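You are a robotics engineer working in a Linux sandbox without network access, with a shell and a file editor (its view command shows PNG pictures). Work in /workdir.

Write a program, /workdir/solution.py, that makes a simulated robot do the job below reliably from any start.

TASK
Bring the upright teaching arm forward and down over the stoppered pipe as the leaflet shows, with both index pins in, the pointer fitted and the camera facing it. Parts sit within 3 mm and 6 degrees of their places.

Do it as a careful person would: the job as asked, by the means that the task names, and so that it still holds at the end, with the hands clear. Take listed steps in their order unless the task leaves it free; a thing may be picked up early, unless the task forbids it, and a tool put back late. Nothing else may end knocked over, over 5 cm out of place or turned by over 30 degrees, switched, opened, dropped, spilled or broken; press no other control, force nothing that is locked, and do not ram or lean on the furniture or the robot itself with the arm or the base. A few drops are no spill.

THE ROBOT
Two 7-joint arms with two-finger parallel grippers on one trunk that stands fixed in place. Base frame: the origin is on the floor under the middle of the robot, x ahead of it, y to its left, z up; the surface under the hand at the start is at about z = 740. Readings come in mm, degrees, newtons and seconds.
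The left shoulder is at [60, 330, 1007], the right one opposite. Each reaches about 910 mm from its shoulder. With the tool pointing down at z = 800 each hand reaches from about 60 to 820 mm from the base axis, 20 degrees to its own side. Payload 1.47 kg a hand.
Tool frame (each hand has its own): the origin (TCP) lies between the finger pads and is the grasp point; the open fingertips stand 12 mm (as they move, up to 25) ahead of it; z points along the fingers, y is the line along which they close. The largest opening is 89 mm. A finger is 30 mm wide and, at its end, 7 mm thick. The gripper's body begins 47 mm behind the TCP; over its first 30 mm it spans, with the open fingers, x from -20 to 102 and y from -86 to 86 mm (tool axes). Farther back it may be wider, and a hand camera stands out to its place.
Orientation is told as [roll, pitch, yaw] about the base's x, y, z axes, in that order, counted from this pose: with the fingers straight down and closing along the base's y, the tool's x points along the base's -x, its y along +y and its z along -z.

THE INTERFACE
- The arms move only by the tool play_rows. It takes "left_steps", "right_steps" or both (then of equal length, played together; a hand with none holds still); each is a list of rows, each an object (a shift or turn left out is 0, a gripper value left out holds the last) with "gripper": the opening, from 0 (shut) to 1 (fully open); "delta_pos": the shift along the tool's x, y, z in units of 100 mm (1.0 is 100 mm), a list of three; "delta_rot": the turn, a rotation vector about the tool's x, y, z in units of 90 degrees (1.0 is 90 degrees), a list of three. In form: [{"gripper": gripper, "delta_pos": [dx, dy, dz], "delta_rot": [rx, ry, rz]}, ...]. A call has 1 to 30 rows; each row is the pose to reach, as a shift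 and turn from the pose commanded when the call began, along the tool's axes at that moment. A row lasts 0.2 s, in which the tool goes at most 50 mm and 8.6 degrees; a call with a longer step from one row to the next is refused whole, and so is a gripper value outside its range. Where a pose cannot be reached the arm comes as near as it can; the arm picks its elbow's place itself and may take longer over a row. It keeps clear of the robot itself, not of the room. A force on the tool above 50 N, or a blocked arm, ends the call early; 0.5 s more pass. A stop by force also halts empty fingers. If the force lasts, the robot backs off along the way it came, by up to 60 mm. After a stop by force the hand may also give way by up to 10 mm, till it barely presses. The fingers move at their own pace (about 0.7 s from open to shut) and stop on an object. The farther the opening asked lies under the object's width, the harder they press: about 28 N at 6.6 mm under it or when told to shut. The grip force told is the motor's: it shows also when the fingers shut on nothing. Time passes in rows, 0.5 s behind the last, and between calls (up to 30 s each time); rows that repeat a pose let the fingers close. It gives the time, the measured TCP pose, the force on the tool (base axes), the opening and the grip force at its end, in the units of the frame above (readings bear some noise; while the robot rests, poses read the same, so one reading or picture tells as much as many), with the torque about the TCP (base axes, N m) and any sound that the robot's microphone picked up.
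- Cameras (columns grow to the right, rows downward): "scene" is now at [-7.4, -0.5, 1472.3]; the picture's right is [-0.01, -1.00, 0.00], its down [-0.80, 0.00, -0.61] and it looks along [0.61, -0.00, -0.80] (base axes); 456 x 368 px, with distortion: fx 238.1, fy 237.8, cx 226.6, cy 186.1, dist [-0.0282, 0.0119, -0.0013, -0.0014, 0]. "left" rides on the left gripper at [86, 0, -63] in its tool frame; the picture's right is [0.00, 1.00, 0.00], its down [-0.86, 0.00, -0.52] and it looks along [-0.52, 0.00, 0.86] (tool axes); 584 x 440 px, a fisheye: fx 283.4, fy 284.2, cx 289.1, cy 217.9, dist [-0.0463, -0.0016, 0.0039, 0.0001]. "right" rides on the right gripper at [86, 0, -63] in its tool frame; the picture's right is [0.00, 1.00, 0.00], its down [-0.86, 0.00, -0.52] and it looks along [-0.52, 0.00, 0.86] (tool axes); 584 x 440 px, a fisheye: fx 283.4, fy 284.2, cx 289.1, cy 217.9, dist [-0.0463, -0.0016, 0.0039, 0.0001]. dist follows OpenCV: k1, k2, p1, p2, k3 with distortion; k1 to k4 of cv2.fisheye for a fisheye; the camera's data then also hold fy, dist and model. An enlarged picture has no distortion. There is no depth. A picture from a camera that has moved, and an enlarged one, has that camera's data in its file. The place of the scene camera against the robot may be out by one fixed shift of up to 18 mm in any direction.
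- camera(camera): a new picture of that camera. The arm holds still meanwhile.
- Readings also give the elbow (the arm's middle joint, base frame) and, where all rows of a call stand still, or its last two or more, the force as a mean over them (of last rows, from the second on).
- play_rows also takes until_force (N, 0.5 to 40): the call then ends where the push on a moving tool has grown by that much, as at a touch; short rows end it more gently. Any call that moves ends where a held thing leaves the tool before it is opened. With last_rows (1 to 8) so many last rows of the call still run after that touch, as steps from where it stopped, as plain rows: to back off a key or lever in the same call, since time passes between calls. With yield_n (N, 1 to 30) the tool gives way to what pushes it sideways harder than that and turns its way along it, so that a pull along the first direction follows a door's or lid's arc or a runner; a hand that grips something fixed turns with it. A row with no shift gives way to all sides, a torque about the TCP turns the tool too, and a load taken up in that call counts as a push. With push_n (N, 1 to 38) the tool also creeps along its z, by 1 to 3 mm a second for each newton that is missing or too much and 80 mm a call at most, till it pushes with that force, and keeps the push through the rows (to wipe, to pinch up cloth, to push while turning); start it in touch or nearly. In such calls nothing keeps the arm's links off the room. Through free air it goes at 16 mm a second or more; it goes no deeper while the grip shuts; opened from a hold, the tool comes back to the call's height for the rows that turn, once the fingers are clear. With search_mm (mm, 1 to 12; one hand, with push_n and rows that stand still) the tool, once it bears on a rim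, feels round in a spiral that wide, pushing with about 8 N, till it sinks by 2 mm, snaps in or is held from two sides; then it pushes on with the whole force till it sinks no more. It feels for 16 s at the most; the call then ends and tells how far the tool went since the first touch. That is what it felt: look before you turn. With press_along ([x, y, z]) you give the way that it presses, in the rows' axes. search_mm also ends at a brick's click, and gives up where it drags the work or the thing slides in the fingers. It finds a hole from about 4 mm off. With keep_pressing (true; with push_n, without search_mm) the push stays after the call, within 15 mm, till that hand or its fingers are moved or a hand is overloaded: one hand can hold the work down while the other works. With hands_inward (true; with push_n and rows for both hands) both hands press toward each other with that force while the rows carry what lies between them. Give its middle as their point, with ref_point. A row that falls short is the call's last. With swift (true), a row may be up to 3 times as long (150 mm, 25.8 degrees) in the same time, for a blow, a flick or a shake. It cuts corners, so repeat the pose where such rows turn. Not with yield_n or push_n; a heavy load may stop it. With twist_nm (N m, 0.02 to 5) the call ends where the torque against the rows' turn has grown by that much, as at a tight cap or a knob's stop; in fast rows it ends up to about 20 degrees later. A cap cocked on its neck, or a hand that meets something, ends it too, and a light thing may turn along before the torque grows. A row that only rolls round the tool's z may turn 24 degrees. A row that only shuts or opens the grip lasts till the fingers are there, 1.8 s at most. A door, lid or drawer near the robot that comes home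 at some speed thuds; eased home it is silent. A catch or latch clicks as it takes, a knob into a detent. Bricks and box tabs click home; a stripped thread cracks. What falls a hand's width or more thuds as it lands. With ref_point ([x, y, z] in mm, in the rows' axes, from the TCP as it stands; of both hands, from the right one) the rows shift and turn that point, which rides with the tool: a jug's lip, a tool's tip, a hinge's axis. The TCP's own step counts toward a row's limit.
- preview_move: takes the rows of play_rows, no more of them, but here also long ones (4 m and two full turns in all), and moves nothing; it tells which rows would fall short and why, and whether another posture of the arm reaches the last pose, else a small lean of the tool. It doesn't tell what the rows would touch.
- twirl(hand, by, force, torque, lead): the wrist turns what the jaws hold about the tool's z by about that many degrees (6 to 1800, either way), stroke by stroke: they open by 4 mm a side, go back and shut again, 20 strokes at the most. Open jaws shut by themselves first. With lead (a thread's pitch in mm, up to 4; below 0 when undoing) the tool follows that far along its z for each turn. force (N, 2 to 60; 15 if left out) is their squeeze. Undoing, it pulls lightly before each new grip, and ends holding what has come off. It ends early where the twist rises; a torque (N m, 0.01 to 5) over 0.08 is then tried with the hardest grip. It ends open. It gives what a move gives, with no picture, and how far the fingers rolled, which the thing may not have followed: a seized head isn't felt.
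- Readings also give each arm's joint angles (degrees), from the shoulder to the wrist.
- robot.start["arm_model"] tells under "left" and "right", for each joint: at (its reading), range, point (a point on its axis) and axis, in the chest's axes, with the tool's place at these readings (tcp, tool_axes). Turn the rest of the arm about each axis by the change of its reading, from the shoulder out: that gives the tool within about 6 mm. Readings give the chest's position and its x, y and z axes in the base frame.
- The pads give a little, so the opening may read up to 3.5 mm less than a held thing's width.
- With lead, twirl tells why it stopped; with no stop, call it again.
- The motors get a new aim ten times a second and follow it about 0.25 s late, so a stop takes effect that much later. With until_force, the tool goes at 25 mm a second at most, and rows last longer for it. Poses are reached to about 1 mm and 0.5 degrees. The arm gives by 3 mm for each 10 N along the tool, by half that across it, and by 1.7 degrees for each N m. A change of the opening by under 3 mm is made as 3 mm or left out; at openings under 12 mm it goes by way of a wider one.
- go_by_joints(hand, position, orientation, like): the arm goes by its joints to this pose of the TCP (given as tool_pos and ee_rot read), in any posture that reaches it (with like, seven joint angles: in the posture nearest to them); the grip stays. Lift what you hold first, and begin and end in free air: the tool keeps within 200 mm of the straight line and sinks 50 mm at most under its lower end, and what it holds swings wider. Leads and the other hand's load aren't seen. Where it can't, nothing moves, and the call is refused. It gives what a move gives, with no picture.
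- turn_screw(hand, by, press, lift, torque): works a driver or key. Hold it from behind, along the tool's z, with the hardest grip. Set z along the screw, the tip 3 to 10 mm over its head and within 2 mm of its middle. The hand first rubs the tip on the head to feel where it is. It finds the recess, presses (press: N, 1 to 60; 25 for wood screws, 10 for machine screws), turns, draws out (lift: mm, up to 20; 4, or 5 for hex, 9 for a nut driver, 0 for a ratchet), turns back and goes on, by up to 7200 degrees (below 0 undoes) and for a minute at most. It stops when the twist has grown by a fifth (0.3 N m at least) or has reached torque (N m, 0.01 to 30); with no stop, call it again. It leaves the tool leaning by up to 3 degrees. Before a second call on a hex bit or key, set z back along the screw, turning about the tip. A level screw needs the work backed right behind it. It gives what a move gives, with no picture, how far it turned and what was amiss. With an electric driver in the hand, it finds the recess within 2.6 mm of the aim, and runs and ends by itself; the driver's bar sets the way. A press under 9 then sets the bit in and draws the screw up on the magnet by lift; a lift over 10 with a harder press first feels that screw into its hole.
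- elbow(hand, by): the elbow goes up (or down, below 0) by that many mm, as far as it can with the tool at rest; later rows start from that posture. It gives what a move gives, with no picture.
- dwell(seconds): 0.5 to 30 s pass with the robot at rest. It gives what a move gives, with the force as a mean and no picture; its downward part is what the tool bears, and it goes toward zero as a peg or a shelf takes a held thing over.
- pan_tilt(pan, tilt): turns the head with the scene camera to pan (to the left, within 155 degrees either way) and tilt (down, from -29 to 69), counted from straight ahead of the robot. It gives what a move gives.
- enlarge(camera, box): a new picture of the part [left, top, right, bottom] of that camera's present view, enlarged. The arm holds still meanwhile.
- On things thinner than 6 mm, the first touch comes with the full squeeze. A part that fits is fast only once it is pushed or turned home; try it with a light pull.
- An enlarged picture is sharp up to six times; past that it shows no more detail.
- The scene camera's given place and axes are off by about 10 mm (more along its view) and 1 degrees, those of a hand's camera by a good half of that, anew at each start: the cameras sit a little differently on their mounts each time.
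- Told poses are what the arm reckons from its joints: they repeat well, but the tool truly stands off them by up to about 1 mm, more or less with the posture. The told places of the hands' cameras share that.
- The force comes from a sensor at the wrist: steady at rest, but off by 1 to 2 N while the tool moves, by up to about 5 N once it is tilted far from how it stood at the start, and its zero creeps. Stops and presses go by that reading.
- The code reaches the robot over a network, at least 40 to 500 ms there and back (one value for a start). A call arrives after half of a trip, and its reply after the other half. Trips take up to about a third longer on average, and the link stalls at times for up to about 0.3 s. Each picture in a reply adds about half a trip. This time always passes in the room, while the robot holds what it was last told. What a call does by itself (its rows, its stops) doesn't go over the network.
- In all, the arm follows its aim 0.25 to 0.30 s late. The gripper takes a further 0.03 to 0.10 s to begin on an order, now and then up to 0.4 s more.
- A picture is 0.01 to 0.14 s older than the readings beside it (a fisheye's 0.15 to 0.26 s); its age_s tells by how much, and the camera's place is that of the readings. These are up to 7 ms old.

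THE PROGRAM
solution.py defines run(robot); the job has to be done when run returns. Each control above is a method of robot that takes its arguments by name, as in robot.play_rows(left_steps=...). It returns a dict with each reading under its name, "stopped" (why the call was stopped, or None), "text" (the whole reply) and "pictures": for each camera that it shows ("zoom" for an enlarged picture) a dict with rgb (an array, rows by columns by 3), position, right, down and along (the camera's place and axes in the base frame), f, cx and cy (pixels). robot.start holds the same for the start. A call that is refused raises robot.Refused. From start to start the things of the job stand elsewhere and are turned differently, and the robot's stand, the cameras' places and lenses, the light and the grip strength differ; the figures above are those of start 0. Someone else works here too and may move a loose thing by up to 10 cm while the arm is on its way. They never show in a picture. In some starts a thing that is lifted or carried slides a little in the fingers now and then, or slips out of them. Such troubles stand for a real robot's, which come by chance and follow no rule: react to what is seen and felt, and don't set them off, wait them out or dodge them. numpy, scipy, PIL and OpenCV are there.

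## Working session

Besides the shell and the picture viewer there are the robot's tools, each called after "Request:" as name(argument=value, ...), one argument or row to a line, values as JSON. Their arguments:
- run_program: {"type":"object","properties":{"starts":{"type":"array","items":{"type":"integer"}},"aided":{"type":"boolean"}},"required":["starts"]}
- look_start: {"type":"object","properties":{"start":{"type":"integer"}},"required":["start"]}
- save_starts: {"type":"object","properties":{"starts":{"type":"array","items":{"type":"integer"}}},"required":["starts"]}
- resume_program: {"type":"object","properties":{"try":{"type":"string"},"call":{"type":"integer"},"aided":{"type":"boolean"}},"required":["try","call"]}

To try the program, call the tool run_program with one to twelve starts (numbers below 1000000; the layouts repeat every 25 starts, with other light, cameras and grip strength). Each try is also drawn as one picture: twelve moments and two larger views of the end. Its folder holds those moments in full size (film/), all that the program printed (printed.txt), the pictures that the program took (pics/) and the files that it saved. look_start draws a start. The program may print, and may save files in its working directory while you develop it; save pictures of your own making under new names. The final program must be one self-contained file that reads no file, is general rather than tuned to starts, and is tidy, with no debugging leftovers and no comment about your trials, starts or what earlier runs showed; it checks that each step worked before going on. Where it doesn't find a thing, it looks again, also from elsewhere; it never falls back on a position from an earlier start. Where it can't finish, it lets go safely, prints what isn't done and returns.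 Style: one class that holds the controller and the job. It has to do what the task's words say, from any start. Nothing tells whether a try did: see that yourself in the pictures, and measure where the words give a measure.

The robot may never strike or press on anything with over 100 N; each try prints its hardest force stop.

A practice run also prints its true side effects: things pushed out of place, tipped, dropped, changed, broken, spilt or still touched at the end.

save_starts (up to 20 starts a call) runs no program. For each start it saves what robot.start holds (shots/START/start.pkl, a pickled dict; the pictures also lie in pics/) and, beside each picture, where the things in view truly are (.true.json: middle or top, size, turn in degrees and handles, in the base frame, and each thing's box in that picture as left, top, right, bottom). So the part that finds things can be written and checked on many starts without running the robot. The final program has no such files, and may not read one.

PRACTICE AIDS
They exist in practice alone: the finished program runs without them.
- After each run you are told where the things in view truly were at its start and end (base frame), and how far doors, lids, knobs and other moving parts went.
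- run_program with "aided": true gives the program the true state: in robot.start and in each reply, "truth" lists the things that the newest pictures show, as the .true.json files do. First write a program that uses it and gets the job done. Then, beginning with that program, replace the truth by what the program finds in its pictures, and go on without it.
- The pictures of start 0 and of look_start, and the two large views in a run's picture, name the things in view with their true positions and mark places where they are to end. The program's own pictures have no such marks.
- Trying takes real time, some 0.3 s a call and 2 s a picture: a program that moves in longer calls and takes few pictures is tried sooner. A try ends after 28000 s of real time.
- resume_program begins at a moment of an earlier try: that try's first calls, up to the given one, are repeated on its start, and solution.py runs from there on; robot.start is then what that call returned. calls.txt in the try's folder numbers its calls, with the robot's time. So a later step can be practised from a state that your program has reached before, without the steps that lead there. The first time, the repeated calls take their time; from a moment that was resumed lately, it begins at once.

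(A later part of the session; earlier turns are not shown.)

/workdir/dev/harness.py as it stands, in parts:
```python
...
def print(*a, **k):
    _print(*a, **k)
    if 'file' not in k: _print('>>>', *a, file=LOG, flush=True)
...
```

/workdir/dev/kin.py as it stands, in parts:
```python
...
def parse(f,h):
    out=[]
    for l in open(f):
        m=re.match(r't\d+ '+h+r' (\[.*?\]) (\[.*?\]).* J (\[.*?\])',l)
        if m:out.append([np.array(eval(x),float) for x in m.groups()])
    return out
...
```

View /workdir/m.png

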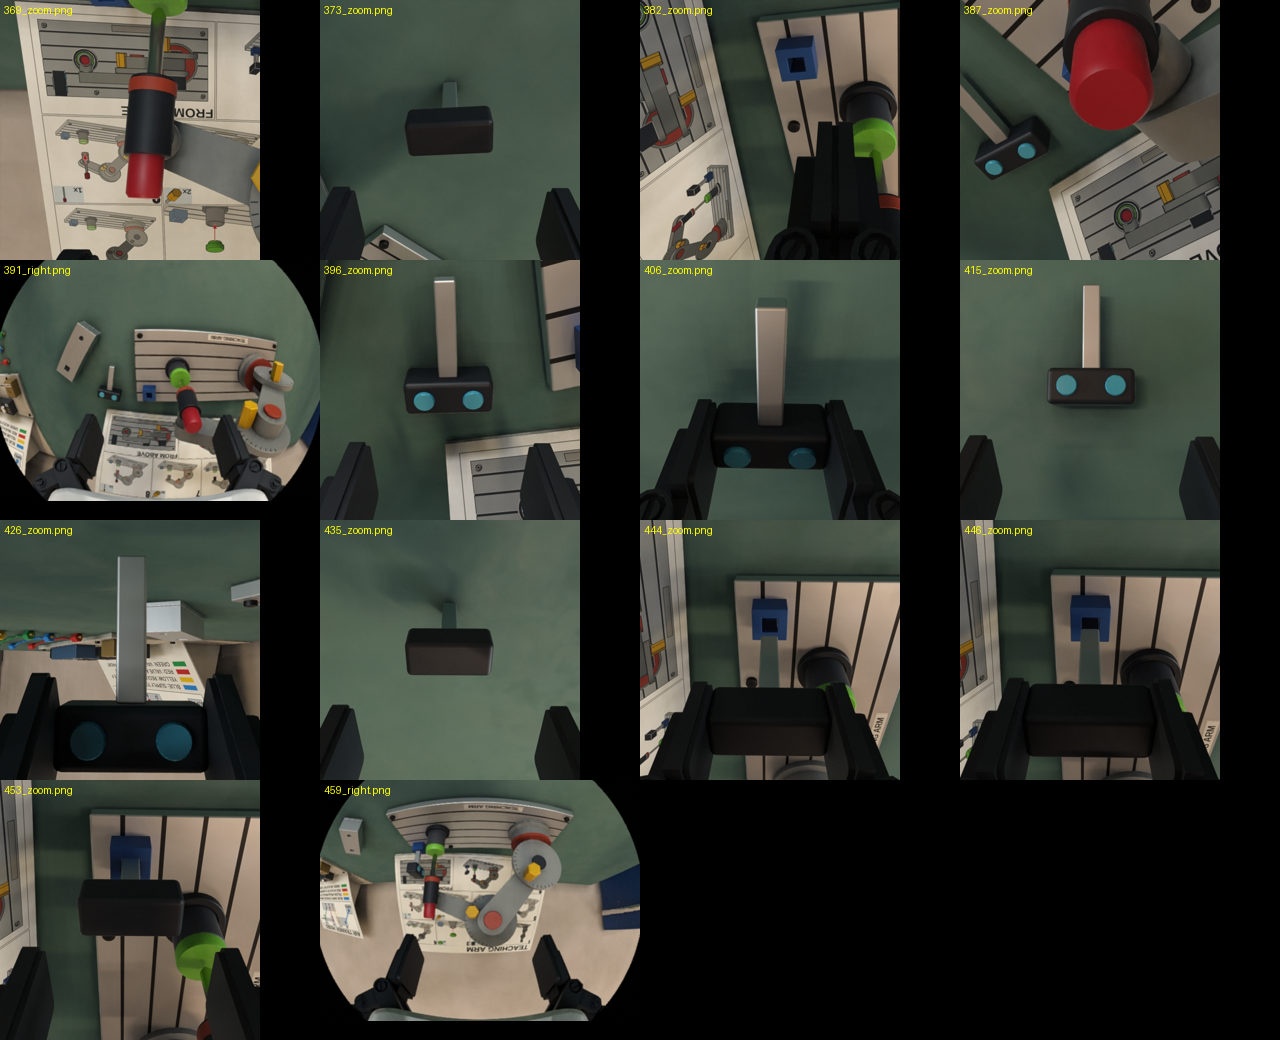

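```bash
cd /workdir && grep -nE "#|\"\"\"" solution.py | grep -iE "trial|earlier|start [0-9]|starts|debug|todo|seed|layout|practice|truth" ; grep -nE "^(import|from|class|def run)" solution.py; grep -nE "open\(|imread|imwrite|np\.(load|save)|time\.sleep" solution.py; python3 - <<'X'
import ast,re
s=open('/workdir/solution.py').read();t=ast.parse(s)
names=[n.name for n in ast.walk(t) if isinstance(n,ast.FunctionDef)]+[x.id for n in t.body if isinstance(n,ast.Assign) for g in n.targets for x in ast.walk(g) if isinstance(x,ast.Name)]
print('unused:',[n for n in names if len(re.findall(r'\b'+n+r'\b',s))<2]);print(len(s.splitlines()),'lines')
X
cmp solution.py runs/057_start5011/solution.py && echo "identical to the tested file"
```

```text
7:from collections import Counter, namedtuple
8:from functools import lru_cache
9:from itertools import product
11:import cv2
12:import numpy as np
13:from numpy.linalg import inv, norm
14:from scipy.optimize import least_squares
15:from scipy.spatial import ConvexHull
16:from scipy.spatial.transform import Rotation
653:class TeachingArmJob:
1885:def run(robot):
1191:        def in_the_open(middle):
1196:                if score > 0.2 and self.possible(kind, place) and in_the_open(middle_of(kind, place))]
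unused: ['__init__']
1886 lines
identical to the tested file
```

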